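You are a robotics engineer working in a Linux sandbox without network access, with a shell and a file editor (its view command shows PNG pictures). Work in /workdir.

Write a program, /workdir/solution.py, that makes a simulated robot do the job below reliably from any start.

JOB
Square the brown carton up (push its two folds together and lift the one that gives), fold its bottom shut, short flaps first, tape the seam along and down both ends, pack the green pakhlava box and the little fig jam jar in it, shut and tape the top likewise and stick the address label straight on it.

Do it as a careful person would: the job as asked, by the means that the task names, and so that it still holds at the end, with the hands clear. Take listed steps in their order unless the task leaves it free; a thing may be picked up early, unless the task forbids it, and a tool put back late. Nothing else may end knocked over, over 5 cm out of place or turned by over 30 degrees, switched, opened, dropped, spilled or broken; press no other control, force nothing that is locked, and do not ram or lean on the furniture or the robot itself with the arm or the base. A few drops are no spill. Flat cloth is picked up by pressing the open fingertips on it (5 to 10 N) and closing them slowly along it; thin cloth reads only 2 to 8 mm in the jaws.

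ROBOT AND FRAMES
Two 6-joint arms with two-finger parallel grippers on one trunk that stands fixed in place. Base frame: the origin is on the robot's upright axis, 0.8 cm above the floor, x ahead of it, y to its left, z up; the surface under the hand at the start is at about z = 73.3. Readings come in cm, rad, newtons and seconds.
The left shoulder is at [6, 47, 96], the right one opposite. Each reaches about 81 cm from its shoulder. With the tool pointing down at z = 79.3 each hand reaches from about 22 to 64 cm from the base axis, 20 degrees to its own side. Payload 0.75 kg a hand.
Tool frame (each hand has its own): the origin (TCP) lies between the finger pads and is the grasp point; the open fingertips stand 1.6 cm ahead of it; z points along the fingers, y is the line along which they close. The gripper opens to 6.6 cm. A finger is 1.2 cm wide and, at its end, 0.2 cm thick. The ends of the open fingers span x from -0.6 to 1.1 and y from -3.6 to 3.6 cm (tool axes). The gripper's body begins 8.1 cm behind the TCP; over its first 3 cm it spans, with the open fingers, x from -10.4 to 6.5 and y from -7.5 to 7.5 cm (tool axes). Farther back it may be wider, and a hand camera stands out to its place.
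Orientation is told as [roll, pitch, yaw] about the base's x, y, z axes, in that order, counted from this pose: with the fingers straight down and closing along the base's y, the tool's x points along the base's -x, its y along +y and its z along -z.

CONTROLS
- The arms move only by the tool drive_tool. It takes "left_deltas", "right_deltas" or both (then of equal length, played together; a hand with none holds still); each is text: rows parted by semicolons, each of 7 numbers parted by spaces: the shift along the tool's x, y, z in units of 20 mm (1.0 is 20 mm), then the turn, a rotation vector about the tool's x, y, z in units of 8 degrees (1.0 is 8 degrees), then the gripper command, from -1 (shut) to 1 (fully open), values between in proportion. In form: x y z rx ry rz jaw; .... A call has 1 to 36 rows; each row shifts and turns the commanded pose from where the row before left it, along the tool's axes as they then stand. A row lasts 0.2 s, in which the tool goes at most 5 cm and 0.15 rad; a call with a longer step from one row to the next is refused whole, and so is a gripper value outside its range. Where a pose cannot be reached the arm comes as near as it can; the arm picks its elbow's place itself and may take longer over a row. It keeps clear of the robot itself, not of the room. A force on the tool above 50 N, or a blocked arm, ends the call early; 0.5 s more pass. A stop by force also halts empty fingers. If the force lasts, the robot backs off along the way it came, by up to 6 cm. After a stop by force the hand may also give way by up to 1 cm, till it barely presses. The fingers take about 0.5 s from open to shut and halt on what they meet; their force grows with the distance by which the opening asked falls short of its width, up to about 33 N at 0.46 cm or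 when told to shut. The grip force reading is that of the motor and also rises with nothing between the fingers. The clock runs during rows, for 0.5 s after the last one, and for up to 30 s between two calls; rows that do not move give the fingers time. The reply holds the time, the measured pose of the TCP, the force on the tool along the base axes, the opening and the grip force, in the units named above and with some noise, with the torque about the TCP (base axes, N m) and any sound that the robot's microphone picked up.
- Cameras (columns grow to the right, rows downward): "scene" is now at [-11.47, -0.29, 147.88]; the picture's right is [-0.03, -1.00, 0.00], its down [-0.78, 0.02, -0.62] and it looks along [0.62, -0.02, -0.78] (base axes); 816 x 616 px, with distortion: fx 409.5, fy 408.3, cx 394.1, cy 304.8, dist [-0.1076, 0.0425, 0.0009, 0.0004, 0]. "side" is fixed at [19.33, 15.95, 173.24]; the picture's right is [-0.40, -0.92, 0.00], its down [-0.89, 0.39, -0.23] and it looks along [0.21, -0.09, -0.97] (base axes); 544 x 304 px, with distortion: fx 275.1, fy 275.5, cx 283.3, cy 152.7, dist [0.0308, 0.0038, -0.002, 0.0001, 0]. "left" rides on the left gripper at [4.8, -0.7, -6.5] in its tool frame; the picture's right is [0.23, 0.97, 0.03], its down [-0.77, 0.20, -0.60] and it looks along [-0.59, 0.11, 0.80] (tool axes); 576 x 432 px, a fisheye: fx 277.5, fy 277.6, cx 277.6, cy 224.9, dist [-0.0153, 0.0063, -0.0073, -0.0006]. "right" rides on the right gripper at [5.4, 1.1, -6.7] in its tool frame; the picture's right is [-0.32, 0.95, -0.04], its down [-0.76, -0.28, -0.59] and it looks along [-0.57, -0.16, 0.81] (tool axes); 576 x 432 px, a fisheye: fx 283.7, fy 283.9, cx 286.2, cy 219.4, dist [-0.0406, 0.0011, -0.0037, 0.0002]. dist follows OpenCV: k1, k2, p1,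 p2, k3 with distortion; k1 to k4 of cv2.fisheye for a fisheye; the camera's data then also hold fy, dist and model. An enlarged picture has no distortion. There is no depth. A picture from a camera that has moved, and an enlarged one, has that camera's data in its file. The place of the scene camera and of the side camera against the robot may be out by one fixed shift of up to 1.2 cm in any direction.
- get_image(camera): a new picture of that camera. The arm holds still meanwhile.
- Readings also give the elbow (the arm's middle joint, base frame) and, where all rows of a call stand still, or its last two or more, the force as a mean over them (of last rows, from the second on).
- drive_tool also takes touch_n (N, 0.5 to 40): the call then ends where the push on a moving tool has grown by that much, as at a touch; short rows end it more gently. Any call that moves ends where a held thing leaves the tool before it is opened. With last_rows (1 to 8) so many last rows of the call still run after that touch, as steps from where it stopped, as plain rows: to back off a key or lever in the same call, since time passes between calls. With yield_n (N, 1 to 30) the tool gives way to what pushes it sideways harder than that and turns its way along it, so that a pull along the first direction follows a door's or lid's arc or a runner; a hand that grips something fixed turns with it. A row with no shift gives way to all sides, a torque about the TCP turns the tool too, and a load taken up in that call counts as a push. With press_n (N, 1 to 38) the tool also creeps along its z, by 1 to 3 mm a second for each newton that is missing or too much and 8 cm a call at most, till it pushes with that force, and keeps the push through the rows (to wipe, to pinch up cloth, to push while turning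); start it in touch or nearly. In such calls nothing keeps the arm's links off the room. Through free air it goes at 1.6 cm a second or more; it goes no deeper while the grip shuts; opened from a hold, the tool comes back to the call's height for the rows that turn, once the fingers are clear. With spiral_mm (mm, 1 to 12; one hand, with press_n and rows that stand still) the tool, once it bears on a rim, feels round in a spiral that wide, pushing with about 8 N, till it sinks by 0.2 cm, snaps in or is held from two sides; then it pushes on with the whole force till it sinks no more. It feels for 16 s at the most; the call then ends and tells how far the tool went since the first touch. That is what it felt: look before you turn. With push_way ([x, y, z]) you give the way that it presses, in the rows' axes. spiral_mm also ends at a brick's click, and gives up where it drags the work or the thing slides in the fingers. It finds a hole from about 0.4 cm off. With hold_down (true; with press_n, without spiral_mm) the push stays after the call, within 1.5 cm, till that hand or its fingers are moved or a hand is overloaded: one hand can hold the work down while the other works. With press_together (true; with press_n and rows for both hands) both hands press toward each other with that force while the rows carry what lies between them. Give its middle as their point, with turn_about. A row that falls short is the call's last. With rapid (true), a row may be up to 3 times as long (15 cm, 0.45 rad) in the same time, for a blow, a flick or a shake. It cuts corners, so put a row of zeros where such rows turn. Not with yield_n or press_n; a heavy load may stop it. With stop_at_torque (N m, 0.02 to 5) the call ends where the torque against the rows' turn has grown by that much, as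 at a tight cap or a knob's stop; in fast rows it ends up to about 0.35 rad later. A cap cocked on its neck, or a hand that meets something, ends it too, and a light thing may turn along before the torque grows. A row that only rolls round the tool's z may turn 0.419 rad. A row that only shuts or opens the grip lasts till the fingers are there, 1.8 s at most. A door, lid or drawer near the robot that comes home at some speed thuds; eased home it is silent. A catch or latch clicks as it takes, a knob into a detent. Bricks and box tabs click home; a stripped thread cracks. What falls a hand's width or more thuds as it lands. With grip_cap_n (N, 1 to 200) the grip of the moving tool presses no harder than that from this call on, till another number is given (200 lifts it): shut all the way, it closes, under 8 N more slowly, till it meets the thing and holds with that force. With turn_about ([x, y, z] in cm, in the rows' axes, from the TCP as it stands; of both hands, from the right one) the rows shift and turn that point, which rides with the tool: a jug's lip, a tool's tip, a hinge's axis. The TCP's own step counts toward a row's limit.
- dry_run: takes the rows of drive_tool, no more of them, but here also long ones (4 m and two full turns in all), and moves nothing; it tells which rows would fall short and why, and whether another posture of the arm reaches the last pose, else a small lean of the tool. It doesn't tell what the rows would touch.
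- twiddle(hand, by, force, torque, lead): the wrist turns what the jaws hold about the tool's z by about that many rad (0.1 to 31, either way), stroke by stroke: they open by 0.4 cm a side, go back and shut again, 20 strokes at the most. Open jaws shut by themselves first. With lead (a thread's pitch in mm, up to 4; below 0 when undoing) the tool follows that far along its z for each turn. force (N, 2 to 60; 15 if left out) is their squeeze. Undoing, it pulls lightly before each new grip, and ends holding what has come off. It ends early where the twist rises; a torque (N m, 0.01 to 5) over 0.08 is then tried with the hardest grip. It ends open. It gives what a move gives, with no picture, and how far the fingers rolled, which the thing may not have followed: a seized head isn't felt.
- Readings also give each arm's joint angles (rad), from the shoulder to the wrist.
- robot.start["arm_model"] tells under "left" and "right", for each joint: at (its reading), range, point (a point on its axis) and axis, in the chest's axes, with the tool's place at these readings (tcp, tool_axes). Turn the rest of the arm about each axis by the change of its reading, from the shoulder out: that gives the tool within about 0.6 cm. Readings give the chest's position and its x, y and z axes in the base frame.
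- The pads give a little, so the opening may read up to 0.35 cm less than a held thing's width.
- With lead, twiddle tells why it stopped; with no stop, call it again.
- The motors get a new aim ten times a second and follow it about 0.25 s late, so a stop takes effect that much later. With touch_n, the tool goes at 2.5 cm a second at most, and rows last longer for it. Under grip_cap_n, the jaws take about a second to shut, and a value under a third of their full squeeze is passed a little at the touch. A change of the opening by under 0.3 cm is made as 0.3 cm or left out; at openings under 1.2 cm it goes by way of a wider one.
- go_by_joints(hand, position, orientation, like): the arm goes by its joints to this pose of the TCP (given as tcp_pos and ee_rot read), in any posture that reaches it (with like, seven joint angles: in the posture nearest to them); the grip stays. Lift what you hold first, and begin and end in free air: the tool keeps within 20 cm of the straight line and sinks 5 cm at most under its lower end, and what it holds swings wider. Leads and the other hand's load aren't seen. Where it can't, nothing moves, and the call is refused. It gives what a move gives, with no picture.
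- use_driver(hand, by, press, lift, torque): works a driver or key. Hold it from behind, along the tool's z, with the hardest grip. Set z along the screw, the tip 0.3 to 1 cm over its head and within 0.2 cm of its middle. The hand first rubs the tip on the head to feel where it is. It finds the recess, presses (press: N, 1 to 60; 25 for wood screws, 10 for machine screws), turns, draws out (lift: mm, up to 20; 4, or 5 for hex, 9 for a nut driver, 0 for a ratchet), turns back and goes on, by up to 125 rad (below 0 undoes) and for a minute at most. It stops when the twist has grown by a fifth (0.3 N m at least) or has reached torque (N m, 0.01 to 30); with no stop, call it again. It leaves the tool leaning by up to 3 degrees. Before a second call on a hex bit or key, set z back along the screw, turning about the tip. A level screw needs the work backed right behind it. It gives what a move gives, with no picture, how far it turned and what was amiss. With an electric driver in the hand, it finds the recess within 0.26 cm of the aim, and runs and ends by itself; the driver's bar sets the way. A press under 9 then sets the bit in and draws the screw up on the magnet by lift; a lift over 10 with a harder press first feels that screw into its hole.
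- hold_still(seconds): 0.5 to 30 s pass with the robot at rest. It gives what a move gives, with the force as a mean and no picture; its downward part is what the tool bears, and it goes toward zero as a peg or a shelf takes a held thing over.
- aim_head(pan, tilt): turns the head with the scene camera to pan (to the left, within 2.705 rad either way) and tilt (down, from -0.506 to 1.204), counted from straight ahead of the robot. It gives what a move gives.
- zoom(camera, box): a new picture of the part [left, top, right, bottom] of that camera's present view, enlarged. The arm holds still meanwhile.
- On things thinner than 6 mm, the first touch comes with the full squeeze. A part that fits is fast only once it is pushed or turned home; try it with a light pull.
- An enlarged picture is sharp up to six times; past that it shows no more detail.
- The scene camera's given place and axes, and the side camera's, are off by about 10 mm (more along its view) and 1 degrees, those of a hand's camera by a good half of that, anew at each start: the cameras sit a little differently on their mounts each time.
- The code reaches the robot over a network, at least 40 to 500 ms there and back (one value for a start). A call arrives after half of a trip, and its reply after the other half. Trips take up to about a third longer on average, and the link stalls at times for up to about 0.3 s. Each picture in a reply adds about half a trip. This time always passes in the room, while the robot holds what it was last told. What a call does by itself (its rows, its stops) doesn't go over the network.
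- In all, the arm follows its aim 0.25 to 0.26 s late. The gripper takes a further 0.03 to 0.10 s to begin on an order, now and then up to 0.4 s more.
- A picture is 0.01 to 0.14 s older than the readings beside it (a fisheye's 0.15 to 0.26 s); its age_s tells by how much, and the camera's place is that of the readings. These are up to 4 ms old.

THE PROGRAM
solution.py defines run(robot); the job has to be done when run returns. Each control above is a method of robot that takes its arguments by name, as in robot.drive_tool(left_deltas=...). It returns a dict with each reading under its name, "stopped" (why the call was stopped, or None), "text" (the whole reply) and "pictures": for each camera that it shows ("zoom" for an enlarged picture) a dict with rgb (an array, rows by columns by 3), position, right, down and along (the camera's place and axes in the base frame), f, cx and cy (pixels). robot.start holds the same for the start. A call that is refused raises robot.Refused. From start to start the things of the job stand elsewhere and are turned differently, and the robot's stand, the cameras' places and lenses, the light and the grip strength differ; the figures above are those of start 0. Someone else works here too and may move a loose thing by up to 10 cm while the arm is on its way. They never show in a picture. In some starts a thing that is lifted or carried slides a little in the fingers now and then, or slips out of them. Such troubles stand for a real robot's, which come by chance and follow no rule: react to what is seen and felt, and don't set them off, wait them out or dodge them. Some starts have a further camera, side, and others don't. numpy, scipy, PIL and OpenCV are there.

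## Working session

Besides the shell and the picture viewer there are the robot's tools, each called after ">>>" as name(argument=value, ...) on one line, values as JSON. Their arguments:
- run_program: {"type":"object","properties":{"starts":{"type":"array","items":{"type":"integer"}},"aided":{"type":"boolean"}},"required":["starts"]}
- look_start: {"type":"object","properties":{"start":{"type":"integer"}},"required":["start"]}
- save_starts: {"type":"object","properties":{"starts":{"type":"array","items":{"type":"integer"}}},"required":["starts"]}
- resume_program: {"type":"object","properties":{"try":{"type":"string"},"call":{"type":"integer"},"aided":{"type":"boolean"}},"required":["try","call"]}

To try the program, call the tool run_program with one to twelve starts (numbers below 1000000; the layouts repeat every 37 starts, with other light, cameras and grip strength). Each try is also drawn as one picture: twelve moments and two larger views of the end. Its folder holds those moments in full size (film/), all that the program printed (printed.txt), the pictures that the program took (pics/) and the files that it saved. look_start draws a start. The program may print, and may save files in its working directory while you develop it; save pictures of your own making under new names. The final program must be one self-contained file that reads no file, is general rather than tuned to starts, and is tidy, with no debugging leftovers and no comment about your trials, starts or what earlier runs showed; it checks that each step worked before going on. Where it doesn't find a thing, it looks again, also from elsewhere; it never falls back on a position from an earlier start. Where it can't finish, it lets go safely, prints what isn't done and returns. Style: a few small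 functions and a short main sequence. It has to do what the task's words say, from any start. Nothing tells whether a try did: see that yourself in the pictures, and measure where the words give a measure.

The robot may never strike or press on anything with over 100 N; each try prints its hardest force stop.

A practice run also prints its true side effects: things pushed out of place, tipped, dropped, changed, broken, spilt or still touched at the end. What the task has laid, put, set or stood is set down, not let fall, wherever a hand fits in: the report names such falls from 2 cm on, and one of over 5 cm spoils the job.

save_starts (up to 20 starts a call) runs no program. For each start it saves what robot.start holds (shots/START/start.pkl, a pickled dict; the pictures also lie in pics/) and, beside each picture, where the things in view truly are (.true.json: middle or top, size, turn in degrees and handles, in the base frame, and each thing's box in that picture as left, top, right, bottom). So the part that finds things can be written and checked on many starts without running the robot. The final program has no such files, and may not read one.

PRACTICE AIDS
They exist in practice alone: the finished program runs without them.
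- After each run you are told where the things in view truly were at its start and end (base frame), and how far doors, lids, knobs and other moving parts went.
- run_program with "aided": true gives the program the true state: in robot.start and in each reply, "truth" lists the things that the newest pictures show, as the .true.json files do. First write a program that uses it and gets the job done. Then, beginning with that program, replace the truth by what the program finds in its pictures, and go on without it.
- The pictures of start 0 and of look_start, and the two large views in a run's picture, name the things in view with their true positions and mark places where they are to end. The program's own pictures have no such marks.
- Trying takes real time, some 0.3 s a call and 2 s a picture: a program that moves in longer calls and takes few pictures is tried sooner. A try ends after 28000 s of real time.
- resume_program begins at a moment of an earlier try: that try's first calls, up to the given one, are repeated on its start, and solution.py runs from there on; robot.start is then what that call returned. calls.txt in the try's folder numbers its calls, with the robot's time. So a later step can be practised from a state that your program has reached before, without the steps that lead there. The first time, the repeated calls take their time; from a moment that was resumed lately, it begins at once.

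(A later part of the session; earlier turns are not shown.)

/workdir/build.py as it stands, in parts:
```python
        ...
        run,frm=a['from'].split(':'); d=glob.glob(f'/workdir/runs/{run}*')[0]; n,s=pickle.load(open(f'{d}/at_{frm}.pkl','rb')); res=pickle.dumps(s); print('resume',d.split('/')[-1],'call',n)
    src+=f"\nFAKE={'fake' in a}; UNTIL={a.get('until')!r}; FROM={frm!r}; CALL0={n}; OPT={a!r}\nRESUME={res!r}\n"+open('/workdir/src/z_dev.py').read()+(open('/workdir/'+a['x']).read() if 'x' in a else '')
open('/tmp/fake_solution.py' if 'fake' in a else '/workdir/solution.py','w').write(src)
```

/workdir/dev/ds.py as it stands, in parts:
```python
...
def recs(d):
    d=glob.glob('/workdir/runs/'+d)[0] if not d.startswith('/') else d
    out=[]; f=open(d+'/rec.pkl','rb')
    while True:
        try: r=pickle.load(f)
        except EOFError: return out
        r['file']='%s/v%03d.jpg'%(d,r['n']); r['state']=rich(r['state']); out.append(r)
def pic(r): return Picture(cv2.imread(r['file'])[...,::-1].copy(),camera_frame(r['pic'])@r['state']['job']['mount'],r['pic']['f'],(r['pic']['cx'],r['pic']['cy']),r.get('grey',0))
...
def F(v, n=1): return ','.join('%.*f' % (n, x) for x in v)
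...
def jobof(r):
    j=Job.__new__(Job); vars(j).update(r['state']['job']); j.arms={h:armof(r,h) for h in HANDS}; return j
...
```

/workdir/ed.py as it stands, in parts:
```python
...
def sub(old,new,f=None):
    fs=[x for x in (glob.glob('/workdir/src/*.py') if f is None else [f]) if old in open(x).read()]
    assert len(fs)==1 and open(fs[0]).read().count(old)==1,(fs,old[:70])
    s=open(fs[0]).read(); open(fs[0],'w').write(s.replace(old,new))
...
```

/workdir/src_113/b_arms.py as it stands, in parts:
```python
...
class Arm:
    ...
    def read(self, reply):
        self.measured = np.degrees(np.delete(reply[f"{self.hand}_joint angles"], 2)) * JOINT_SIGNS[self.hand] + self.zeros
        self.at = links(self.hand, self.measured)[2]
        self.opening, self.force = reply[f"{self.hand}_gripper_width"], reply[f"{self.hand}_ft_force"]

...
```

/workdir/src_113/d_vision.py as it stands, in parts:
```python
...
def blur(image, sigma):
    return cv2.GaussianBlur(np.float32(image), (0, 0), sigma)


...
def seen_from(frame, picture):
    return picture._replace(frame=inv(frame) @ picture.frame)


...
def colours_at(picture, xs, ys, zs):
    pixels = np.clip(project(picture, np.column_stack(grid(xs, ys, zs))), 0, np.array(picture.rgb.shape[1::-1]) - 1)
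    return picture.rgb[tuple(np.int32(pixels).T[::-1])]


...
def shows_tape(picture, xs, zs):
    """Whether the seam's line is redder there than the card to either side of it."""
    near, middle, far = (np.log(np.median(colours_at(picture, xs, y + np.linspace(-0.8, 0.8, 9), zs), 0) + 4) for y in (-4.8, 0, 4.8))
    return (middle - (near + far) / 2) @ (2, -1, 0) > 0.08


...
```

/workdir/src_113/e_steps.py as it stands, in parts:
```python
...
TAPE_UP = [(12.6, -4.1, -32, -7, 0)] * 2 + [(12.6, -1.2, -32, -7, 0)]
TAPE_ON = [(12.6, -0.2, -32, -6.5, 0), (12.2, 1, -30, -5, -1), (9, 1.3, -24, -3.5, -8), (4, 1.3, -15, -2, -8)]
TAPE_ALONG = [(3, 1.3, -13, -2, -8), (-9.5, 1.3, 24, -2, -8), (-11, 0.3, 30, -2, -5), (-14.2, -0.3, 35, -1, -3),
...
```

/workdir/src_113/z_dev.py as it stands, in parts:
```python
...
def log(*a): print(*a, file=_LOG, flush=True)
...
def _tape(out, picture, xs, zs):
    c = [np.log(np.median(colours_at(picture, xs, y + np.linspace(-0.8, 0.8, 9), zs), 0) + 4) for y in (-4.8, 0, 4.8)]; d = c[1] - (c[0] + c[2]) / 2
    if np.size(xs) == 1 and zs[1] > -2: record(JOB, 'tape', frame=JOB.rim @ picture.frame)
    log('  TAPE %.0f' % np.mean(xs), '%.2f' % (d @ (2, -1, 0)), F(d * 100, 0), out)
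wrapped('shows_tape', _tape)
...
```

>>> resume_program(try="114_start76", call=336, aided=true)

```text
start 76: the program ran to its end; ended at 948 s after 33 calls; force stops 0; side effects: pc carton back top is still touched; pc carton front top is still touched; pc gun is still touched; picture: runs/115_start76/film.png
truly, at the start (base frame, cm): brown carton middle [42.3, -3.1, 74.9], turned -74.0 degrees; green pakhlava box middle [35.8, 37.5, 76.3], turned -2.0 degrees; brown carton inside top [38.0, -4.4, 82.6], turned -74.0 degrees; little fig jam jar middle [34.1, 23.0, 77.2], turned -85.0 degrees; address label middle [51.8, 31.6, 82.3], turned -87.0 degrees; brown carton left bottom flap middle [33.1, -2.1, 75.6], turned to 0.0 degrees (shut 90.0, open 0.0); brown carton front bottom flap middle [33.7, -5.6, 74.9], turned to 0.0 degrees (shut 90.0, open 0.0); brown carton left wall middle [41.3, 0.3, 75.6], turned to 2.0 degrees (shut 90.0, open 0.0); brown carton back bottom flap middle [38.0, -20.0, 75.8], turned to 0.0 degrees (shut 90.0, open 0.0); brown carton back wall middle [46.5, -17.5, 75.8], turned to 178.0 degrees (shut 90.0, open 0.0); brown carton left top flap middle [49.4, 2.7, 75.6], turned to 0.0 degrees (shut 90.0, open 0.0); brown carton front top flap middle [50.8, -0.6, 74.9], turned to 0.0 degrees (shut 90.0, open 0.0); brown carton back top flap middle [55.0, -15.0, 75.8], turned to 0.0 degrees (shut 90.0, open 0.0); label feeder middle [54.4, 31.7, 78.5], turned -87.0 degrees; red tape gun middle [50.8, -37.1, 77.6], turned -1.0 degrees
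truly, at the end (base frame, cm): brown carton middle [44.6, -4.7, 80.0], turned -53.0 degrees; green pakhlava box middle [36.8, -6.5, 77.0], turned -53.0 degrees; brown carton inside top [38.5, -9.3, 75.5], turned -53.0 degrees; little fig jam jar middle [43.1, -14.7, 77.9], turned -93.0 degrees; address label middle [51.8, 31.6, 82.3], turned -87.0 degrees; brown carton left top flap middle [34.0, -3.4, 84.7], turned to 90.0 degrees (shut 90.0, open 0.0); red tape gun middle [41.5, -13.2, 101.4], turned -60.0 degrees; brown carton left wall middle [31.8, -0.4, 80.0], turned to 90.2 degrees (shut 90.0, open 0.0); brown carton front top flap middle [41.6, -7.0, 85.0], turned to 90.3 degrees (shut 90.0, open 0.0); brown carton back top flap middle [35.3, -11.6, 85.0], turned to 90.3 degrees (shut 90.0, open 0.0); brown carton left bottom flap middle [34.0, -3.4, 75.3], turned to 89.7 degrees (shut 90.0, open 0.0); brown carton back wall middle [32.3, -13.9, 80.0], turned to 89.8 degrees (shut 90.0, open 0.0); brown carton front bottom flap middle [41.6, -7.0, 74.9], turned to 90.0 degrees (shut 90.0, open 0.0); brown carton back bottom flap middle [35.3, -11.6, 74.9], turned to 90.0 degrees (shut 90.0, open 0.0); brown carton right top flap middle [42.9, -15.2, 84.7], turned to 90.0 degrees (shut 90.0, open 0.0); brown carton right wall middle [45.1, -18.3, 80.0], turned to 90.2 degrees (shut 90.0, open 0.0)
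truly, parts that move: brown carton left bottom flap turns from 90 (shut) to 0 (open) degrees: 0 at the start, 0 to 118.1 on the way, 89.7 at the end; brown carton front bottom flap turns from 90 (shut) to 0 (open) degrees: 0 at the start, -0.1 to 90.3 on the way, 90 at the end; brown carton left wall turns from 90 (shut) to 0 (open) degrees: 2 at the start, 2 to 135 on the way, 90.2 at the end; brown carton back bottom flap turns from 90 (shut) to 0 (open) degrees: 0 at the start, -0.5 to 90.3 on the way, 90 at the end; brown carton back wall turns from 90 (shut) to 0 (open) degrees: 178 at the start, 45 to 178 on the way, 89.8 at the end; brown carton left top flap turns from 90 (shut) to 0 (open) degrees: 0 at the start, 0 to 117.5 on the way, 90 at the end; brown carton front top flap turns from 90 (shut) to 0 (open) degrees: 0 at the start, -42.7 to 90.3 on the way, 90.3 at the end; brown carton back top flap turns from 90 (shut) to 0 (open) degrees: 0 at the start, -34.4 to 90.3 on the way, 90.3 at the end
```

```bash
cd /workdir && grep -E "roll|peek|gun:" runs/115_start76/log.txt | cut -c1-330; ls runs/115_start76 | head -30; python3 - <<'EOF'
import cv2,glob,numpy as np
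fs=sorted(glob.glob('/workdir/runs/115_start76/v*.jpg'))[-7:-1]
ims=[cv2.resize(cv2.imread(f),(520,400)) for f in fs]
cv2.imwrite('/workdir/m.png',np.vstack([np.hstack(ims[:3]),np.hstack(ims[3:])]))
EOF
```

```text
  . 343 take_gun:1322 r e=0.1,-0.2,0.1 r0 F=-6,0,3 w5.5
  gun: grip -2.5,-1.8,1.5 dip 41 true 0.3,-0.3,-0.2
  gun: grip -2.8,-1.8,1.1 dip 40 true 0.0,-0.3,-0.3
  . 355 roll:1755 l e=-0.1,0.6,0.1 r1 F=-9,13,27 w6.5 r e=-0.3,0.1,-0.3 r1 F=12,2,-5 w2.2
    roller 12.1,-0.3,-4.3 q 27,6,105,15,30,-18
     peek 356 0.0,-0.4,-0.4 {'centre': [49.1, -23.6, 94.6], 'yaw': 118.0, 'tilt': 90, 'handles': [[48.1, -22.4, 104.0]]} read 51.4,-22.4,94.6/137 bb=90 bf=90 bl=89 tb=90 tf=90 tl=90 tr=90 wl=90 wr=90
  . 357 roll:1755 l e=-0.1,0.6,0.1 r1 F=-11,16,28 w6.5 r e=-0.8,0.9,-0.2 r2 F=5,-3,-11 w2.3 heard: rip, rip
    roller 10.6,-0.3,-1.2 q 28,4,102,13,36,-14
     peek 358 -0.1,-0.1,-0.3 {'centre': [48.5, -22.8, 97.7], 'yaw': -54.0, 'tilt': 90, 'handles': [[47.2, -21.0, 106.9]]} read 50.6,-21.3,97.6/138 bb=90 bf=90 bl=89 tb=90 tf=90 tl=90 tr=90 wl=90 wr=90
  . 359 roll:1755 l e=-0.1,0.6,0.1 r1 F=-7,12,26 w6.5 r e=-0.7,0.9,-0.3 r2 F=6,-2,-10 w2.3
    roller 10.7,-0.3,-0.3 q 28,4,100,13,38,-14
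     peek 360 -0.1,-0.2,-0.4 {'centre': [48.6, -22.7, 98.6], 'yaw': -55.0, 'tilt': 90, 'handles': [[47.2, -20.9, 107.9]]} read 50.7,-21.3,98.5/140 bb=90 bf=90 bl=89 tb=90 tf=90 tl=90 tr=90 wl=90 wr=90
  . 361 roll:1755 l e=-0.1,0.6,0.1 r1 F=-7,10,27 w6.5 r e=-0.7,1.1,0.2 r2 F=4,-2,-8 w2.3 heard: rip
    roller 9.9,0.1,1.4 q 31,3,99,7,39,-7
     peek 362 -0.0,-0.1,-0.3 {'centre': [48.0, -21.9, 100.4], 'yaw': -52.0, 'tilt': 90, 'handles': [[46.6, -20.0, 109.6]]} read 50.2,-20.4,100.4/125 bb=90 bf=90 bl=89 tb=90 tf=90 tl=90 tr=90 wl=90 wr=90
  . 363 roll:1755 l e=-0.1,0.6,0.1 r1 F=-8,10,28 w6.5 r e=0.3,-0.7,-0.3 r2 F=3,-6,-2 w2.3
    roller 9.8,-0.4,1.0 q 40,3,99,-12,40,7
     peek 364 -0.1,-0.1,-0.2 {'centre': [46.3, -20.0, 100.8], 'yaw': -54.0, 'tilt': 90, 'handles': [[44.0, -16.8, 109.5]]} read 48.5,-18.5,100.7/-60 bb=90 bf=90 bl=89 tb=90 tf=90 tl=90 tr=90 wl=90 wr=90
  . 365 roll:1755 l e=-0.1,0.6,0.1 r1 F=-6,10,29 w6.5 r e=1.0,-1.3,-0.5 r3 F=0,-11,-0 w2.4
    roller 8.7,-0.3,0.9 q 46,4,97,-23,43,17
     peek 366 -0.4,0.2,-0.3 {'centre': [45.2, -17.9, 101.2], 'yaw': -59.0, 'tilt': 85, 'handles': [[42.2, -13.8, 109.2]]} read 47.2,-16.3,100.7/-59 bb=90 bf=90 bl=89 tb=90 tf=90 tl=90 tr=90 wl=90 wr=90
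  . 367 roll:1755 l e=-0.1,0.5,0.1 r1 F=-7,7,27 w6.5 r e=-0.2,0.3,-0.1 r1 F=-3,-7,0 w2.4 heard: rip
    roller 3.1,0.0,1.2 q 56,7,94,-33,48,30
     peek 368 -0.2,0.2,-0.1 {'centre': [41.5, -13.2, 101.4], 'yaw': -60.0, 'tilt': 85, 'handles': [[38.6, -9.0, 109.5]]} read 43.7,-11.5,101.2/-54 bb=90 bf=90 bl=89 tb=90 tf=90 tl=90 tr=90 wl=90 wr=90
at_ttape.pkl
calls.txt
film
film.png
log.txt
pics
printed.txt
rec.pkl
solution.py
v338.jpg
v339.jpg
v342.jpg
v346.jpg
v349.jpg
v350.jpg
v352.jpg
v356.jpg
v358.jpg
v360.jpg
v362.jpg
v364.jpg
v366.jpg
v368.jpg
v369.jpg
```

View /workdir/m.png

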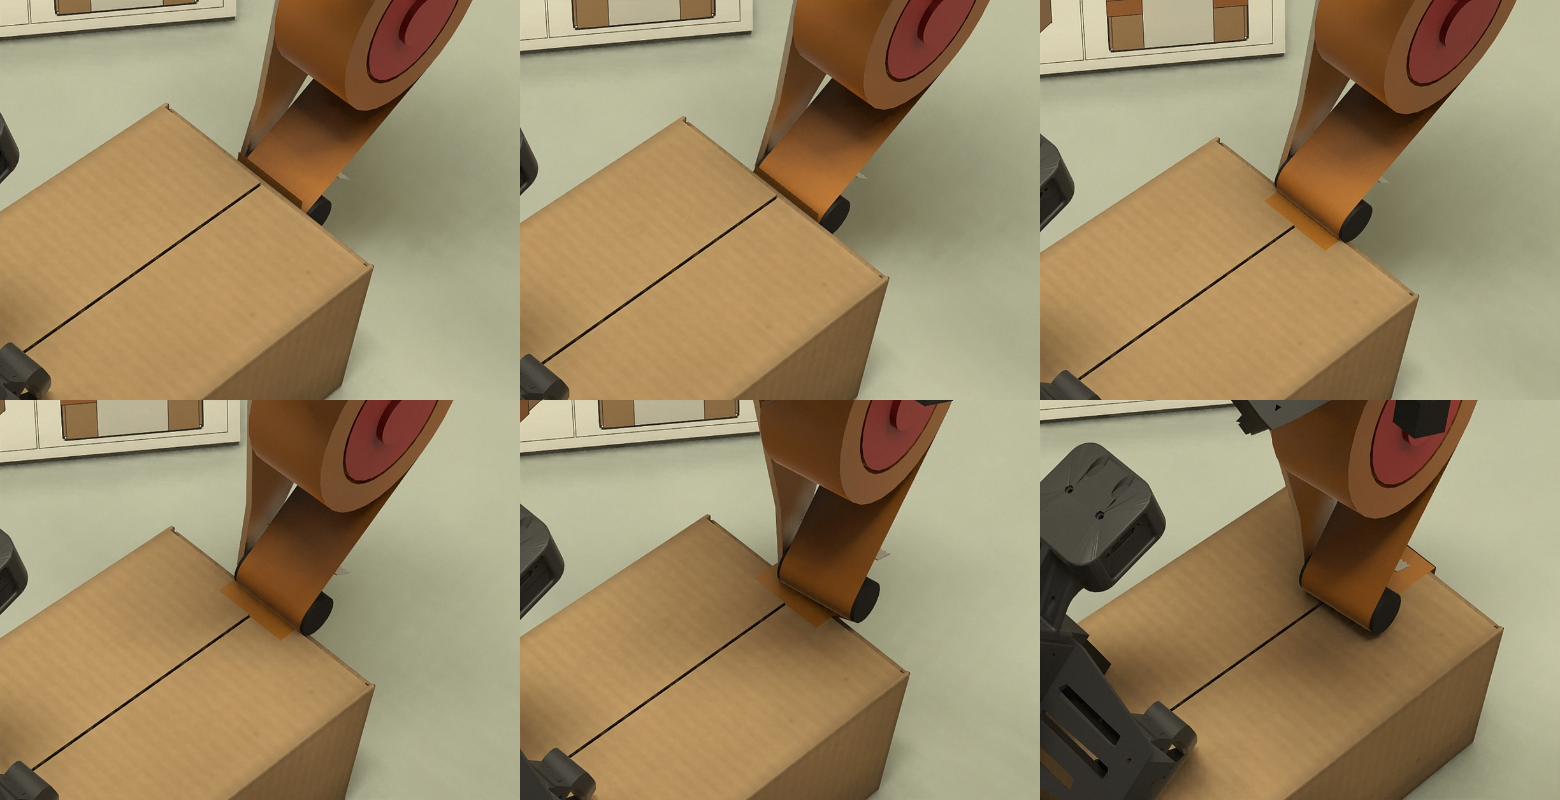

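```bash
cd /workdir && cat > /tmp/st.py <<'EOF'
import glob,re
for f in sorted(glob.glob('/workdir/runs/1[01]*_start*/log.txt')):
    n=f.split('/')[-2]
    if int(n[:3])<107: continue
    L=open(f).read().split('\n'); step=None; cur=None; out=[]
    for i,l in enumerate(L):
        if l.startswith('STEP'): step=l.split()[1]
        if l.strip().startswith('gun: grip'):
            if cur is None or cur['r']: cur=dict(step=step,r=[],ok='?'); out.append(cur)
            cur['dip']=l.split()[4]
        if ' roll:' in l and cur is not None:
            w=re.findall(r'w(\d\.\d)',l)[-1]; h=l.split('heard:')[1] if 'heard:' in l else ''
            pos=L[i+1].split()[1]
            cur['r'].append((w,h.replace('rip','r').replace('snap','S').replace(', ','').strip(),pos))
        if 'TAPE' in l and cur is not None: cur['ok']='ok' if 'True' in l else 'BAD'+l.split()[1]
    for c in out:
        r=c['r']
        if len(r)>=5: print(n,c['step'][0],c['dip'],c['ok'],' | '.join('%s %s'%(x[0],x[1]) for x in r[1:5]),' on',r[2][2],'end',r[3][2])
EOF
python3 /tmp/st.py
```

```text
107_start38 b 41 ok 2.4 rr | 2.4 rr | 2.4 rrrr | 2.3 r  on 2.9,-0.4,0.8 end -12.6,0.3,-0.8
108_start74 b 73 ok 2.3 r | 2.2 rrr | 2.3 rrrr | 2.2 r  on 2.7,0.2,1.3 end -12.1,0.2,-0.4
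108_start74 t 73 ok 2.3 rr | 2.2 rrr | 2.4 rrrr | 2.2 r  on 2.8,-0.0,1.5 end -12.2,-0.2,-0.3
108_start80 b 39 ok 2.3 rr | 2.2 rr | 2.3 rrrr | 2.2 r  on 3.0,-0.0,1.2 end -12.9,-0.0,-0.0
108_start80 t 38 ok 2.3 rr | 2.2 rrr | 2.2 rrrr | 2.2 r  on 2.8,-0.0,1.2 end -13.2,0.1,-1.3
108_start83 b 73 ok 2.2 r | 2.2 rrrr | 2.2 rrr | 2.2 r  on 1.0,-0.1,1.3 end -11.4,0.3,0.4
108_start83 t 73 ok 2.2 r | 2.2 rrrr | 2.2 rrrrr | 2.2 r  on 3.1,-0.1,1.2 end -13.1,-0.4,-1.2
108_start84 b 39 ok 2.2 rr | 2.2 rrr | 2.3 rrrr | 2.2 r  on 3.1,-0.2,1.0 end -11.8,0.3,0.0
108_start84 t 64 ok 2.4 r | 2.2 rr | 2.4 rrrrr | 2.2 r  on 2.6,0.2,1.3 end -12.5,0.1,-0.5
108_start85 b 40 BAD-8 2.2 rr | 2.2 rrr | 2.2 rrS | 2.2   on 2.5,-0.6,0.4 end -12.9,-0.3,-2.1
108_start85 b 70 ok 2.2 r | 2.2 rrrr | 2.2 rrrr | 2.2 r  on 2.7,0.1,1.1 end -13.4,-0.3,-2.4
108_start85 t 71 ok 2.2 r | 2.2 rrr | 2.3 rrrr | 2.2 r  on 3.2,0.2,1.3 end -11.7,0.1,0.2
108_start88 b 72 ok 2.3 r | 2.2 rrr | 2.3 rrrrr | 2.2 r  on 2.5,0.1,1.0 end -11.9,0.3,-0.4
108_start88 t 73 ok 2.3 r | 2.2 rrr | 2.2 rrrrr | 2.2 r  on 3.3,0.2,1.5 end -13.5,-0.5,-2.1
108_start90 b 65 ok 2.3 rr | 2.2 rrr | 2.2 rrrr | 2.2 r  on 2.7,-0.1,1.0 end -12.7,-0.0,-0.5
108_start90 t 66 ok 2.2 r | 2.2 rrr | 2.2 rrrrr | 2.2 r  on 2.5,-0.2,1.1 end -13.2,-0.3,-2.2
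108_start92 b 74 ok 2.2 rr | 2.2 rrr | 2.2 rrrrr | 2.2 r  on 2.5,-0.1,1.3 end -13.6,-0.4,-1.3
108_start92 t 74 ok 2.2 rr | 2.2 rrr | 2.2 rrrr | 2.2 r  on 2.9,-0.3,1.1 end -13.3,-0.5,-2.5
110_start21 b 38 BAD-11 2.3 r | 2.2 rSrr | 2.3 rrrr | 2.2   on 2.7,-0.6,0.5 end -11.3,0.6,-0.3
110_start21 b 39 BAD-11 2.3 r | 2.2 rrr | 2.2 rrrr | 2.2   on 2.9,-0.2,0.6 end -13.0,0.3,-1.2
110_start21 b 38 ok 2.3 r | 2.2 rSrr | 2.2 rrrr | 2.2 r  on 2.6,0.3,0.4 end -11.4,1.2,-0.2
110_start21 b 38 ok 2.3 r | 2.2 r | 2.2 SrS | 2.2   on 2.5,-1.1,0.5 end -12.7,-0.7,-1.9
110_start23 b 74 ? 2.3 rr | 2.2 rrrr | 2.3 rrrr | 2.2 r  on 2.1,0.1,1.1 end -13.2,0.1,-0.9
112_start127 b 63 ok 2.2 rr | 2.2 rrr | 2.2 rrrr | 2.2 r  on 2.9,-0.0,0.9 end -11.6,0.4,-0.0
112_start127 t 51 ok 2.2 r | 2.3 rr | 2.2 rrrr | 2.2 r  on 3.3,0.1,1.1 end -11.4,0.4,0.1
112_start58 b 68 ok 2.3 r | 2.2 rrr | 2.2 rrrr | 2.2 r  on 2.2,-0.1,0.5 end -13.5,-0.2,-2.5
112_start58 t 44 ok 2.2 r | 2.2 rrr | 2.2 rrrr | 2.2 r  on 2.7,-0.6,0.6 end -13.0,-0.3,-2.0
114_start52 b 41 ok 2.3 rr | 2.4 rr | 2.4 rrrrr | 2.3 r  on 3.0,0.1,1.4 end -12.6,0.2,-0.2
114_start52 t 41 ok 2.3 rSr | 2.4 rrr | 2.2 rrrrr | 2.2 r  on 4.5,0.2,1.5 end -13.4,0.0,-1.4
114_start54 b 71 ok 2.2 rr | 2.2 rrrr | 2.3 rrrrr | 2.2 r  on 2.1,0.1,0.8 end -13.4,0.0,-1.0
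114_start54 t 72 ok 2.2 rr | 2.2 rrrr | 2.2 rrrrr | 2.2 r  on 2.3,-0.1,1.2 end -13.5,-0.5,-2.4
114_start56 b 61 ok 2.3 rr | 2.2 rrr | 2.3 rrrrr | 2.2 r  on 2.7,0.0,1.2 end -12.2,0.4,-0.0
114_start56 t 56 ok 2.4 r | 2.4 rrr | 2.4 rrrrr | 2.2 r  on 3.1,0.1,1.2 end -12.3,0.2,-0.4
114_start57 b 41 ok 2.3 rr | 2.4 rr | 2.4 rrrrr | 2.4 r  on 3.2,-0.1,0.8 end -12.3,0.1,-0.7
114_start57 t 42 ok 2.4 rSr | 2.4 rr | 2.4 rrrrr | 2.3 r  on 3.0,0.4,1.5 end -12.8,0.3,-0.5
114_start59 b 69 ok 2.2 rr | 2.2 rrr | 2.2 rrrrr | 2.2 r  on 2.4,0.0,0.7 end -11.5,0.4,-0.1
114_start59 t 66 ok 2.2 rr | 2.2 rrr | 2.2 rrrrr | 2.2 r  on 2.7,-0.0,1.2 end -13.4,-0.3,-2.1
114_start61 b 74 ok 2.3 r | 2.2 rrrr | 2.2 rrrrr | 2.2 r  on 2.6,0.0,1.2 end -13.6,-0.1,-1.2
114_start61 t 73 ok 2.2 r | 2.2 rrr | 2.2 rrrrr | 2.2 r  on 3.0,-0.0,1.4 end -13.7,-0.8,-2.1
114_start62 b 74 ok 2.3 rr | 2.2 rrr | 2.3 rrrr | 2.2 r  on 2.7,0.1,1.4 end -12.4,0.1,-0.2
114_start62 t 75 BAD-8 2.3 r | 2.6 rr | 2.5 rrrr | 2.3 Sr  on 2.7,-0.6,0.7 end -12.7,-0.5,-2.0
114_start62 t 65 ok 2.3 r | 2.4 rr | 2.4 rrrrr | 2.2 r  on 2.8,-0.2,1.0 end -12.6,-0.1,-1.2
114_start76 b 39 ok 2.3 rr | 2.2 rrr | 2.3 rrrr | 2.2 r  on 2.7,-0.2,0.9 end -12.2,0.1,-0.4
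114_start76 t 40 BAD-8 2.3 rr | 2.5 r | 2.4 Sr | 2.3 r  on 3.2,-0.2,0.9 end -12.6,0.1,-0.5
114_start76 t 41 BAD-8 2.3 rr | 2.4 r | 2.4 S | 2.3   on 3.1,-0.3,0.9 end -12.4,0.1,-0.9
114_start76 t 41 BAD-8 2.3 r | 2.4 rr | 2.4 SrS | 2.3   on 3.0,0.5,0.8 end -12.3,0.8,-1.0
114_start76 t 42 BAD-8 2.4 r | 2.4 r | 2.4 S | 2.3   on 2.9,-0.9,1.0 end -12.6,-0.6,-0.6
114_start76 t 40 ok 2.3 rr | 2.2 rr | 2.3 rrrr | 2.3 r  on 2.8,0.0,1.2 end -13.6,-0.1,-0.8
114_start78 b 74 ok 2.2 r | 2.2 rrrrr | 2.2 rrrr | 2.2 r  on 2.8,-0.0,1.3 end -12.0,0.2,0.5
114_start78 t 73 ok 2.2 r | 2.2 rrr | 2.2 rrrrr | 2.2 r  on 3.3,-0.0,1.5 end -13.4,-0.9,-2.0
114_start81 b 68 ok 2.3 r | 2.2 rrr | 2.2 rrrrr | 2.2 r  on 2.6,0.2,1.2 end -13.9,-0.2,-2.0
114_start81 t 70 ok 2.3 r | 2.2 rrr | 2.2 rrrrr | 2.2 r  on 3.5,0.2,1.4 end -13.2,-0.7,-2.4
115_start76 t 40 ? 2.3 rr | 2.3  | 2.3 r | 2.3   on 10.7,-0.3,-0.3 end 9.9,0.1,1.4
```

```bash
cd /workdir && cat src/d_vision.py
```

```text
# ------------------------------------------------------------------ pictures

Picture = namedtuple("Picture", "rgb frame focus centre grey")  # grey: the table's colour
# Colours: the least and the most hue, saturation and brightness, all against the table's.
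BROWN, RED = ((20, 0.17, -1.3), (85, 0.62, 0.4)), ((-35, 0.5, -1.2), (30, 3, 0.7))
GREEN, YELLOW = ((110, 0.25, -1.7), (180, 3, 0.4)), ((63, 0.55, -1), (100, 3, 0.6))
DARK, WARM = ((-180, 0, -5), (180, 0.5, -0.38)), ((-35, 0.22, -1.2), (85, 3, 0.7))
FINGER = np.array([(side * x, y, -depth) for depth, x, thickness in ((0, 0.5, 0.1), (0.3, 0.6, 0.11), (5.7, 2.4, 1.9))
                   for side in (-1, 1) for y in (0, thickness)])


def camera_frame(shot):
    return np.vstack([np.transpose([shot[key] for key in ("right", "down", "along", "position")]), [0, 0, 0, 1]])


def blur(image, sigma):
    return cv2.GaussianBlur(np.float32(image), (0, 0), sigma)


def look(job, point, half):
    """An enlarged picture from the scene camera, about 2 * half wide at the point."""
    lens, (x, y, depth) = job.lens, carried(inv(camera_frame(job.lens) @ job.mount), [point])[0]
    middle = np.array([x, y]) / depth * lens["f"] * (1 + lens["dist"][0] * (x * x + y * y) / depth ** 2)
    size = np.array(lens["rgb"].shape[1::-1]) - 1
    reach = np.minimum(half * lens["f"] / depth * np.array([1, 0.75]), size / 2)
    middle = np.clip(middle + (lens["cx"], lens["cy"]), reach, size - reach)
    shot = job.robot.zoom(camera="scene", box=[int(edge) for edge in (*middle - reach, *middle + reach)])["pictures"]["zoom"]
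    return Picture(blur(shot["rgb"], 1), camera_frame(shot) @ job.mount, shot["f"], (shot["cx"], shot["cy"]), job.grey)


def look_at(job, name):
    frame, size = job.blocks(CARTON)[0] if name == CARTON else job.things[name]
    return look(job, place(frame @ shift(z=size[Z] / 2)), 19 if max(size) < 20 else 32)


def overview(job):
    return look(job, (45, -10, job.table), 72)


def look_by_hand(job, hand):
    """An enlarged picture from a hand's camera, whose place is corrected by where the fingertips show."""
    arm, shot = job.arms[hand], job.robot.zoom(camera=hand, box=[96, 16, 480, 304])["pictures"]["zoom"]
    rgb, frame = blur(shot["rgb"], 1), arm.at @ TIPS_TO_TCP @ inv(arm.tcp(arm.measured)) @ camera_frame(shot)
    picture, errors = Picture(rgb, frame, shot["f"], (shot["cx"], shot["cy"]), table_colour(rgb)), []
    for tip, pixel in see_fingertips(picture, arm, 25):
        known, ray = place(arm.at @ shift(*tip) - frame), rays(picture, pixel)
        errors.append(known - ray * (known @ ray) / (ray @ ray))
    return picture._replace(frame=shift(*np.mean(errors, 0)) @ frame) if errors else picture


def seen_from(frame, picture):
    return picture._replace(frame=inv(frame) @ picture.frame)


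def project(picture, points):
    view = (np.asarray(points) - place(picture.frame)) @ picture.frame[:3, :3]
    return view[..., :2] / np.maximum(view[..., 2:], 1) * picture.focus + picture.centre


def rays(picture, pixels):
    return np.insert((pixels - np.array(picture.centre)) / picture.focus, 2, 1, axis=-1) @ picture.frame[:3, :3].T


def level_with(picture, pixel, height):
    """The point at that height which the pixel shows."""
    ray = rays(picture, pixel)
    return place(picture.frame) + ray * (height - place(picture.frame)[Z]) / ray[Z]


def colours_at(picture, xs, ys, zs):
    pixels = np.clip(project(picture, np.column_stack(grid(xs, ys, zs))), 0, np.array(picture.rgb.shape[1::-1]) - 1)
    return picture.rgb[tuple(np.int32(pixels).T[::-1])]


def table_colour(colours):
    return np.median(colours[colours.min(-1) >= np.median(colours.min(-1))], 0)


def tints(picture):
    red, green, blue = np.moveaxis(np.log((picture.rgb + 4) / (picture.grey + 4)), -1, 0)
    return np.dstack([atan(green - blue, red - green), np.hypot(green - blue, red - green), np.max([red, green, blue], 0)])


def evidence(job, picture, colour):
    """1 where the picture shows the colour, -1 where it is plain, and near 0 where the colour could be hidden."""
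    tint = tints(picture)
    plain = (tint[..., 1] < 0.17) * np.interp(tint[..., 2], [-0.9, -0.5], [0, 1])
    across = np.cross(place(job.edge - picture.frame), job.edge[:3, Y])
    over_table = rays(picture, np.dstack(np.indices(plain.shape)[::-1])) @ across > 0
    return np.float32(np.where(cv2.inRange(tint, *np.array(colour)) * over_table, 1, -np.maximum(plain, 0.1)))


def silhouette(picture, parts, holes=()):
    """Where the picture would show these convex parts."""
    canvas = np.zeros(picture.rgb.shape[:2], np.float32)
    for i, part in enumerate([*parts, *holes]):
        cv2.fillConvexPoly(canvas, cv2.convexHull(np.int32(project(picture, part) * 16)), float(i < len(parts)), shift=4)
    return canvas


def match(image, shape, pixel, offset, size, sigma, reach):
    """How far the shape's outline around the pixel is shifted in the image, and its contrast there."""
    edges = cv2.getRectSubPix(blur(shape, sigma) - blur(shape, 2 * sigma), (size, size), pixel.tolist())
    edges *= np.outer(np.hanning(size), np.hanning(size)) ** 0.5
    edges /= np.where(edges > 0, edges[edges > 0].sum(), -edges[edges < 0].sum()) + 1e-3
    contrast = cv2.matchTemplate(cv2.getRectSubPix(image, (size + 2 * reach,) * 2, (pixel + offset).tolist()), edges, cv2.TM_CCORR)
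    return offset + np.subtract(cv2.minMaxLoc(contrast)[3], reach), contrast.max()


def best_fit(signs, shape_for, spans):
    """The changes, each within its span, with which the shape best covers the evidence."""
    def cost(shares):
        return 100 * shares @ shares - np.sum(shape_for(*shares * spans) * signs)

    return spans * differential_evolution(cost, [(-1, 1)] * len(spans), x0=np.zeros(len(spans)), popsize=6, maxiter=40,
                                          recombination=0.9, tol=0, polish=False, seed=0).x


def see_fingertips(picture, arm, reach):
    """Each open fingertip that shows clearly within so many pixels of its place: that place in the hand, and its pixel."""
    dark = -np.log(np.clip(picture.rgb.max(2), 60, 130))
    fingers = silhouette(seen_from(arm.at, picture), [(FINGER + (0, arm.opening / 2, 0)) * (1, side, 1) for side in (-1, 1)])
    rough, _ = match(dark, fingers, project(picture, place(arm.at)), 0, 341, 4, reach)
    for tip in np.array([(0, side * (arm.opening / 2 + 0.05), 0) for side in (-1, 1)]):
        pixel = project(picture, place(arm.at @ shift(*tip)))
        offset, contrast = match(dark, fingers, pixel, rough, 51, 1, 22)
        if contrast > 0.25:
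            yield tip, pixel + offset


# ------------------------------------------------------------------ finding things

# outline: gives the parts that have the thing's colour, and the holes in them, for values near one of the guesses
Model = namedtuple("Model", "name frame outline guesses spans")
# The colour that tells a thing (the label by its feeder), how far to either side its turn is sought, and the least contrast.
LOOKS = {CARTON: (BROWN, 45, 0.7), GUN: (RED, 180, 0.68), BOX: (GREEN, 90, 1), JAR: (YELLOW, 0, 1), LABEL: (DARK, 60, 1)}


def carton_model(job, stance):
    def outline(angle, *upper_flaps):
        flaps = job.flaps.copy()
        flaps[job.upper_end] = upper_flaps
        return carton_parts(stance, max(angle, 2), flaps), []

    angles = range(2, 91, 22) if stance == BOTTOM_NEAR else [job.angle]
    spans = [15 * (job.flaps[BOTTOM].min() < 30)] + [0 if stance % 2 else 14] * 4
    return Model(CARTON, job.carton, outline, [(angle, *job.upper_flaps) for angle in angles], spans)


def thing_model(job, name, leeway):
    def outline(width, height):
        size = job.things[name].size * (width, width, height)
        if name == LABEL:
            return [FEEDER_OUTLINE], [corners(size)]
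        return {GUN: GUN_OUTLINE[:2], BOX: [corners(size)], JAR: [drum(0.5, 0.79, 1.12) * size[X]]}[name], []

    return Model(name, job.things[name].frame, outline, [(1, 1)], [leeway, leeway * (name == BOX)])


def locate(job, picture, model):
    """Seeks a thing all over the picture. Returns the contrast along its outline, its frame and the outline's values."""
    def shape(frame, values):
        return silhouette(seen_from(frame, picture), *model.outline(*values))

    def at_pixel(turn, values):
        middle = np.vstack(model.outline(*values)[0]).mean(0)
        height = job.table + middle[Z] + FEEDER.size[Z] * (model.name == LABEL)
        return spot(*level_with(picture, pixel, height), yaw_of(model.frame) + turn) @ shift(*-middle), values

    def changed(x, y, yaw, *changes):
        return rough[0] @ spot(x, y, 0, yaw), np.add(rough[1], changes)

    colour, turns, _ = LOOKS[model.name]
    signs, pixel = evidence(job, picture, colour), np.array(picture.rgb.shape[1::-1]) / 2
    options = [(turn, values) for turn in range(-turns, turns + 1, 15) for values in model.guesses]
    for reach in (380, 50):
        scale = picture.focus / max(norm(place(at_pixel(*options[0])[0] - picture.frame)), 10)
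        found = [(*match(signs, shape(*at_pixel(*option)), pixel, 0, 701, 0.6 * scale, reach), option) for option in options]
        offset, _, option = max(found, key=lambda result: result[1] - abs(result[2][0]) / 1500)
        pixel = pixel + offset
    rough = at_pixel(*option)
    frame, values = changed(*best_fit(signs, lambda *changes: shape(*changed(*changes)), [1.5, 1.5, min(turns, 14), *model.spans]))
    return match(signs, shape(frame, values), pixel, 0, 901, 0.2 * scale, 0)[1], frame, values


def views(job, model):
    """Pictures in which to seek a thing: as the arms stand, with the arms out of the way, and from a hand above it."""
    hand = LEFT if place(model.frame)[Y] > 0 else RIGHT
    yield look_at(job, model.name)
    if model.name in (BOX, JAR) and norm(place(job.arms[hand].at - model.frame)) < 20:
        yield look_by_hand(job, hand)
    job.park()
    yield overview(job)
    job.travel({hand: Way(spot(*place(model.frame), -25 * SIDES[hand]) @ aim(-9, 0, 20, 0, 90), WIDE_OPEN)})
    yield look_by_hand(job, hand)


def find(job, name, leeway=0):
    """Takes note of where the thing now is and returns its frame; leeway is how much its size may be out by."""
    model = carton_model(job, job.stance) if name == CARTON else thing_model(job, name, leeway)
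    for picture in views(job, model):
        contrast, frame, values = locate(job, picture, model)
        if contrast > LOOKS[name][2]:
            if name == CARTON:
                job.carton, job.angle = frame, max(values[0], 2)
            else:
                job.things[name] = Block(frame, job.things[name].size * values[[0, 0, 1]])
            return frame
    raise Trouble(f"the {name} is not to be seen")


def find_stance(job, *stances):
    picture = look_at(job, CARTON)
    job.stance = max(stances, key=lambda stance: locate(job, picture, carton_model(job, stance))[0])
    find(job, CARTON)


def find_table(job):
    """Takes note of the table's colour and its near edge."""
    def edge(x, yaw):
        return spot(26 + x, -5, job.table, yaw)

    def top(x, yaw):
        return silhouette(picture, [[*carried(edge(x, yaw), [(0, -45, 0), (0, 45, 0)]), (50, -50, job.table), (50, 40, job.table)]])

    picture = overview(job)
    job.grey = table_colour(colours_at(picture, np.arange(33, 67), np.arange(-60, 50), job.table))
    job.edge = edge(*best_fit(np.sign(tints(picture._replace(grey=job.grey))[..., 2] + 0.45), top, [11, 12]))


def find_gun_on_edge(job):
    """The frame on the table under the tape gun if it stands on its edge, else None."""
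    handle, hub, plate = (carried(GUN_ON_EDGE, part) for part in (GUN_OUTLINE[0], GUN_OUTLINE[1] - (0, 0, 5), GUN_PLATE))
    lying = thing_model(job, GUN, 0)
    for picture in views(job, lying):
        flat = locate(job, picture, lying)[0]
        upright, frame, _ = locate(job, picture, lying._replace(outline=lambda *_: ([handle, hub], [plate])))
        if max(flat, upright) > LOOKS[GUN][2]:
            return frame if upright > flat else None
    raise Trouble(f"the {GUN} is not to be seen")


def find_gun_in_hand(job, slide, droop):
    """Takes note of how the gun has slid and drooped between the pads, by that much at most."""
    def slid(x, z, turn):
        return arm.at @ shift(x, 0, z - 1.5) @ spin(Y, turn) @ shift(z=1.5) @ inv(arm.load.grip)

    def shape(*changes):
        return silhouette(seen_from(slid(*changes), picture), GUN_OUTLINE)

    arm = job.arms[RIGHT]
    picture = look(job, place(slid(0, 0, 0)), 23)
    arm.load = arm.load._replace(grip=inv(slid(*best_fit(evidence(job, picture, WARM), shape, [slide, slide, droop]))) @ arm.at)


# ------------------------------------------------------------------ checking the work


def confirm_flaps(job, which, angle):
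    """Takes note of the angle that upper flaps were bent to, unless one of them still shows where it stood."""
    before = job.flaps.copy()
    job.upper_flaps[which] = angle
    find(job, CARTON)
    picture = look_at(job, CARTON)
    signs, picture = evidence(job, picture, BROWN), seen_from(job.carton, picture)
    covered = silhouette(picture, carton_parts(job.stance, job.angle, job.flaps))
    for part in carton_parts(job.stance, job.angle, before):
        if np.sum(signs[silhouette(picture, [part]) > covered] - 0.5) > 400:
            job.flaps = before
            raise Trouble("a flap did not stay as it was bent")


def clear_view(job):
    """A picture of the carton with the arms out of the way."""
    job.park()
    find(job, CARTON)
    return look_at(job, CARTON)


def is_spread(job):
    picture = clear_view(job)
    spread, upright = (silhouette(seen_from(job.carton, picture), carton_parts(job.stance, job.angle, flaps))
                       for flaps in (job.flaps, np.maximum(job.flaps, 0)))
    return np.sum((spread - upright) * evidence(job, picture, BROWN)) > 0


def is_packed(job, name):
    picture = clear_view(job)
    opening = silhouette(seen_from(job.rim, picture), [corners((LONG, SHORT, 0))])
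    return blur(opening * evidence(job, picture, LOOKS[name][0]) > 0, 10).max() > 0.45


def shows_tape(picture, xs, zs):
    """Whether the seam's line is redder there than the card to either side of it."""
    near, middle, far = (np.log(np.median(colours_at(picture, xs, y + np.linspace(-0.8, 0.8, 9), zs), 0) + 4) for y in (-4.8, 0, 4.8))
    return (middle - (near + far) / 2) @ (2, -1, 0) > 0.08


def check_tape(job):
    """The scene camera sees the seam and the left end wall, the right hand's camera the right one."""
    job.park(LEFT)
    find(job, CARTON)
    scene = seen_from(job.rim, look_at(job, CARTON))
    job.travel({RIGHT: Way(job.rim @ aim(END + 7, -5, 1, 130, 22, -90), WIDE_OPEN)})
    if not all(shows_tape(scene, (x - 1, x, x + 1), 0.2) for x in (-8, 0, 8)):
        raise Trouble("the tape does not cover the seam")
    ends = {-END: scene, END: seen_from(job.rim, look_by_hand(job, RIGHT))}
    if not all(shows_tape(picture, x, (z - 0.3, z, z + 0.3)) for x, picture in ends.items() for z in (-1.5, -3)):
        raise Trouble("the tape does not run down both ends")


def feeder_is_bare(job):
    picture = look_at(job, LABEL)
    bed = silhouette(seen_from(job.things[LABEL].frame, picture), [corners((6, 2, 0)) - (0, 0.8, 0)])
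    return np.average(evidence(job, picture, DARK), weights=bed) > -0.4


def check_label(job, seat):
    def shape(x, y, yaw):
        return silhouette(seen_from(seat @ spot(x, y, 0, yaw), picture), [corners(SIZES[LABEL])])

    picture = clear_view(job)
    picture = seen_from(job.rim, picture)
    card = np.median(colours_at(picture, range(-8, 9), (-4.5, -5.5), 0), 0)
    white = np.sign(picture.rgb - 1.3 * card)[..., 2] * silhouette(picture, [corners((2 * END, 2 * SIDE, CARD))])
    x, y, yaw = best_fit(white, shape, [4, 4, 30])
    if np.average(white, weights=shape(x, y, yaw)) < 0.4:
        raise Trouble("the label does not lie on the carton")
    if abs(yaw) > 8:
        raise Trouble("the label is askew")
```

```bash
cd /workdir && cat dev/tp2.py && cat dev/ds.py | head -40
```

```text
exec(open('/workdir/dev/ds.py').read())
ims=[]
for run in sys.argv[1:]:
  for d in sorted(glob.glob('/workdir/runs/'+run+'*')):
    rs=[r for r in recs(d) if r['kind']=='tape']
    for r in rs:
        if r['cam']!='scene': continue
    # all pictures taken in check_tape: the zoom right after a carton find in a tape step
    log=open(d+'/log.txt').read().split('\n'); R=recs(d); last=None
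    for i,l in enumerate(log):
        w=l.split()
        if len(w)>2 and w[1]=='SEE' and w[2]=='carton': last=int(w[0])
        if l.startswith('  TAPE -8'):
            r=[r for r in R if r['n']==last][-1]; j=jobof(r); j.carton=r['result'][1]; p=pic(r)
            top=rectify(p,j.rim@shift(z=.3),2*END,11,14); end=rectify(p,j.rim@shift(-END,0,-4.5)@spin(Y,-90),9.6,11,14)
            im=np.ascontiguousarray(np.hstack([end,top])); cv2.putText(im,d.split('start')[1]+' '+r['step'],(2,14),0,.5,(255,255,0),1); ims.append(im)
show(ims,3)
"""dataset helpers"""
import glob,pickle,sys,os
exec(''.join(open(f).read() for f in sorted(glob.glob('/workdir/src/[a-y]_*.py'))))
np.set_printoptions(precision=2,suppress=True,linewidth=200)
def rich(v):
    if isinstance(v, tuple) and len(v) == 2 and isinstance(v[0], str): return Load(*rich(v[1]))
    if isinstance(v, tuple) and len(v) == 3 and isinstance(v[0], str): return Block(*v[1:])
    if isinstance(v, dict): return {k: rich(x) for k, x in v.items()}
    if isinstance(v, list): return [rich(x) for x in v]
    return v
def recs(d):
    d=glob.glob('/workdir/runs/'+d)[0] if not d.startswith('/') else d
    out=[]; f=open(d+'/rec.pkl','rb')
    while True:
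        try: r=pickle.load(f)
        except EOFError: return out
        r['file']='%s/v%03d.jpg'%(d,r['n']); r['state']=rich(r['state']); out.append(r)
def pic(r): return Picture(cv2.imread(r['file'])[...,::-1].copy(),camera_frame(r['pic'])@r['state']['job']['mount'],r['pic']['f'],(r['pic']['cx'],r['pic']['cy']),r.get('grey',0))
def rectify(c,frame,w,h,res):
    i,j=np.meshgrid(np.arange(int(w*res)),np.arange(int(h*res)))
    uv=project(c,carried(frame,np.stack([i/res-w/2,h/2-j/res,0*i],-1))).astype(np.float32)
    return cv2.remap(np.ascontiguousarray(c.rgb),uv[...,0],uv[...,1],cv2.INTER_CUBIC)
def show(ims,cols,w=None,f='/workdir/m.png'):
    ims=[np.dstack([i]*3) if i.ndim==2 else i for i in ims]
    if w: ims=[cv2.resize(i,(w,int(w*i.shape[0]/i.shape[1])),interpolation=cv2.INTER_AREA) for i in ims]
    H,W=max(i.shape[0] for i in ims),max(i.shape[1] for i in ims); out=np.zeros((H*-(-len(ims)//cols),W*cols,3),np.uint8)
    for k,i in enumerate(ims): out[k//cols*H:,k%cols*W:][:i.shape[0],:i.shape[1]]=i
    cv2.imwrite(f,out[...,::-1])
def F(v, n=1): return ','.join('%.*f' % (n, x) for x in v)
def FF(T): return F(place(T)) + '/%.0f' % yaw_of(T)
def armof(r,h):
    a=Arm.__new__(Arm); vars(a).update(r['state']['arms'][h]); return a
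def jobof(r):
    j=Job.__new__(Job); vars(j).update(r['state']['job']); j.arms={h:armof(r,h) for h in HANDS}; return j
def true_state(r):
    """frame, angle, flaps of the carton in a record"""
    T=r['truth']; J=r['state']['job']; c=T[CARTON]; st=J['stance']; yaw=wrap(c['yaw']+70,180)-70
    th=([t['now'] for n,t in T.items() if n.endswith(('left wall','right wall'))]+[180-t['now'] for n,t in T.items() if n.endswith('back wall')]+[88])[0]
    fl=J['flaps'].copy()
    for e,en,order in((0,'bottom',('left','right','back','front')),(1,'top',('left','right','front','back'))):
```

```bash
cd /workdir && cat > /tmp/tx.py <<'EOF'
exec(open('/workdir/dev/ds.py').read())
for run in sys.argv[1:]:
  for d in sorted(glob.glob('/workdir/runs/'+run+'*')):
    log=open(d+'/log.txt').read().split('\n'); R=recs(d); last=None
    for i,l in enumerate(log):
        w=l.split()
        if len(w)>2 and w[1]=='SEE' and w[2]=='carton': last=int(w[0])
        if l.startswith('  TAPE -8'):
            r=[r for r in R if r['n']==last][-1]; j=jobof(r); j.carton=r['result'][1]; p=pic(r); p=seen_from(j.rim,p._replace(rgb=blur(p.rgb,1)))
            out=[]
            for x in range(-10,11,2):
                near, middle, far = (np.log(np.median(colours_at(p, (x-.3,x,x+.3), y + np.linspace(-0.8, 0.8, 9), 0.2), 0) + 4) for y in (-4.8, 0, 4.8))
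                out.append(100*(middle - (near + far) / 2) @ (2, -1, 0))
            print(d.split('/')[-1],r['step'][0],F(out,0) if min(out)<16 else 'min %.0f'%min(out))
EOF
python3 /tmp/tx.py 108 110 112 114
```

```text
108_start74 b min 28
108_start74 t min 28
108_start80 b min 23
108_start80 t min 23
108_start83 b min 22
108_start83 t min 21
108_start84 b min 25
108_start84 t min 26
108_start85 b 1,-1,-2,18,26,25,24,24,24,24,25
108_start85 b min 24
108_start85 t min 23
108_start88 b min 18
108_start88 t min 19
108_start90 b 14,14,14,14,14,14,16,16,16,16,17
108_start90 t 16,16,16,16,16,16,17,18,19,20,20
108_start92 b min 23
108_start92 t min 23
110_start21 b 24,23,23,23,23,23,22,20,20,-2,25
110_start21 b min 20
110_start21 b min 20
110_start21 b min 20Traceback (most recent call last):
  File "/tmp/tx.py", line 4, in <module>
    log=open(d+'/log.txt').read().split('\n'); R=recs(d); last=None
        ~~~~^^^^^^^^^^^^^^
FileNotFoundError: [Errno 2] No such file or directory: '/workdir/runs/110x_start23/log.txt'
```

```bash
cd /workdir && python3 /tmp/tx.py 112_ 114_ | grep -v "min" ; cat > /tmp/e.py <<'EOF'
from ed import *
sub("shows_tape(scene, (x - 1, x, x + 1), 0.2) for x in (-8, 0, 8))", "shows_tape(scene, (x - 0.3, x, x + 0.3), 0.2) for x in range(-10, 11, 2))")
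sub("TAPE_ON = [(12.6, -0.2, -32, -6.5, 0), (12.2, 1, -30, -5, -1), (9, 1.3, -24, -3.5, -8), (4, 1.3, -15, -2, -8)]",
"""TAPE_ON = [(12.6, -0.2, -32, -6.5, 0), (12.2, 1, -30, -5, -1), (9.6, 1.6, -27, -3.5, -1),  # lightly over the flaps' edges
           (9, 1.3, -25, -3, -8), (4, 1.3, -15, -2, -8)]""")
EOF
PYTHONPATH=. python3 /tmp/e.py && python3 - <<'EOF'
s=open('/workdir/src/z_dev.py').read()
s=s.replace("""    log('  TAPE %.0f' % np.mean(xs),""","""    if not out or abs(np.mean(xs)) > 9: log('  TAPE %.0f' % np.mean(xs),""")
open('/workdir/src/z_dev.py','w').write(s)
s=open('/workdir/dev/tp2.py').read().replace("'  TAPE -8'","'  TAPE -10'"); open('/workdir/dev/tp2.py','w').write(s)
EOF
cat sm.sh | head -40; python3 build.py from=114_start76:ttape until=label
```

```text
114_start59 b 14,15,15,15,15,15,16,17,17,17,19
114_start59 t 16,17,17,18,19,18,19,21,22,21,21
114_start62 t -1,1,5,25,25,24,25,24,25,25,25
114_start76 t 23,1,1,1,2,1,1,0,0,-1,24
114_start76 t 22,1,1,0,1,2,1,0,-0,-1,24
114_start76 t 23,1,1,1,1,1,1,22,23,-0,23
114_start76 t 23,1,1,1,1,2,1,23,23,-1,24
#!/bin/bash
cd /workdir; python3 dev/sm.py "$@"
resume 114_start76 call 336
```

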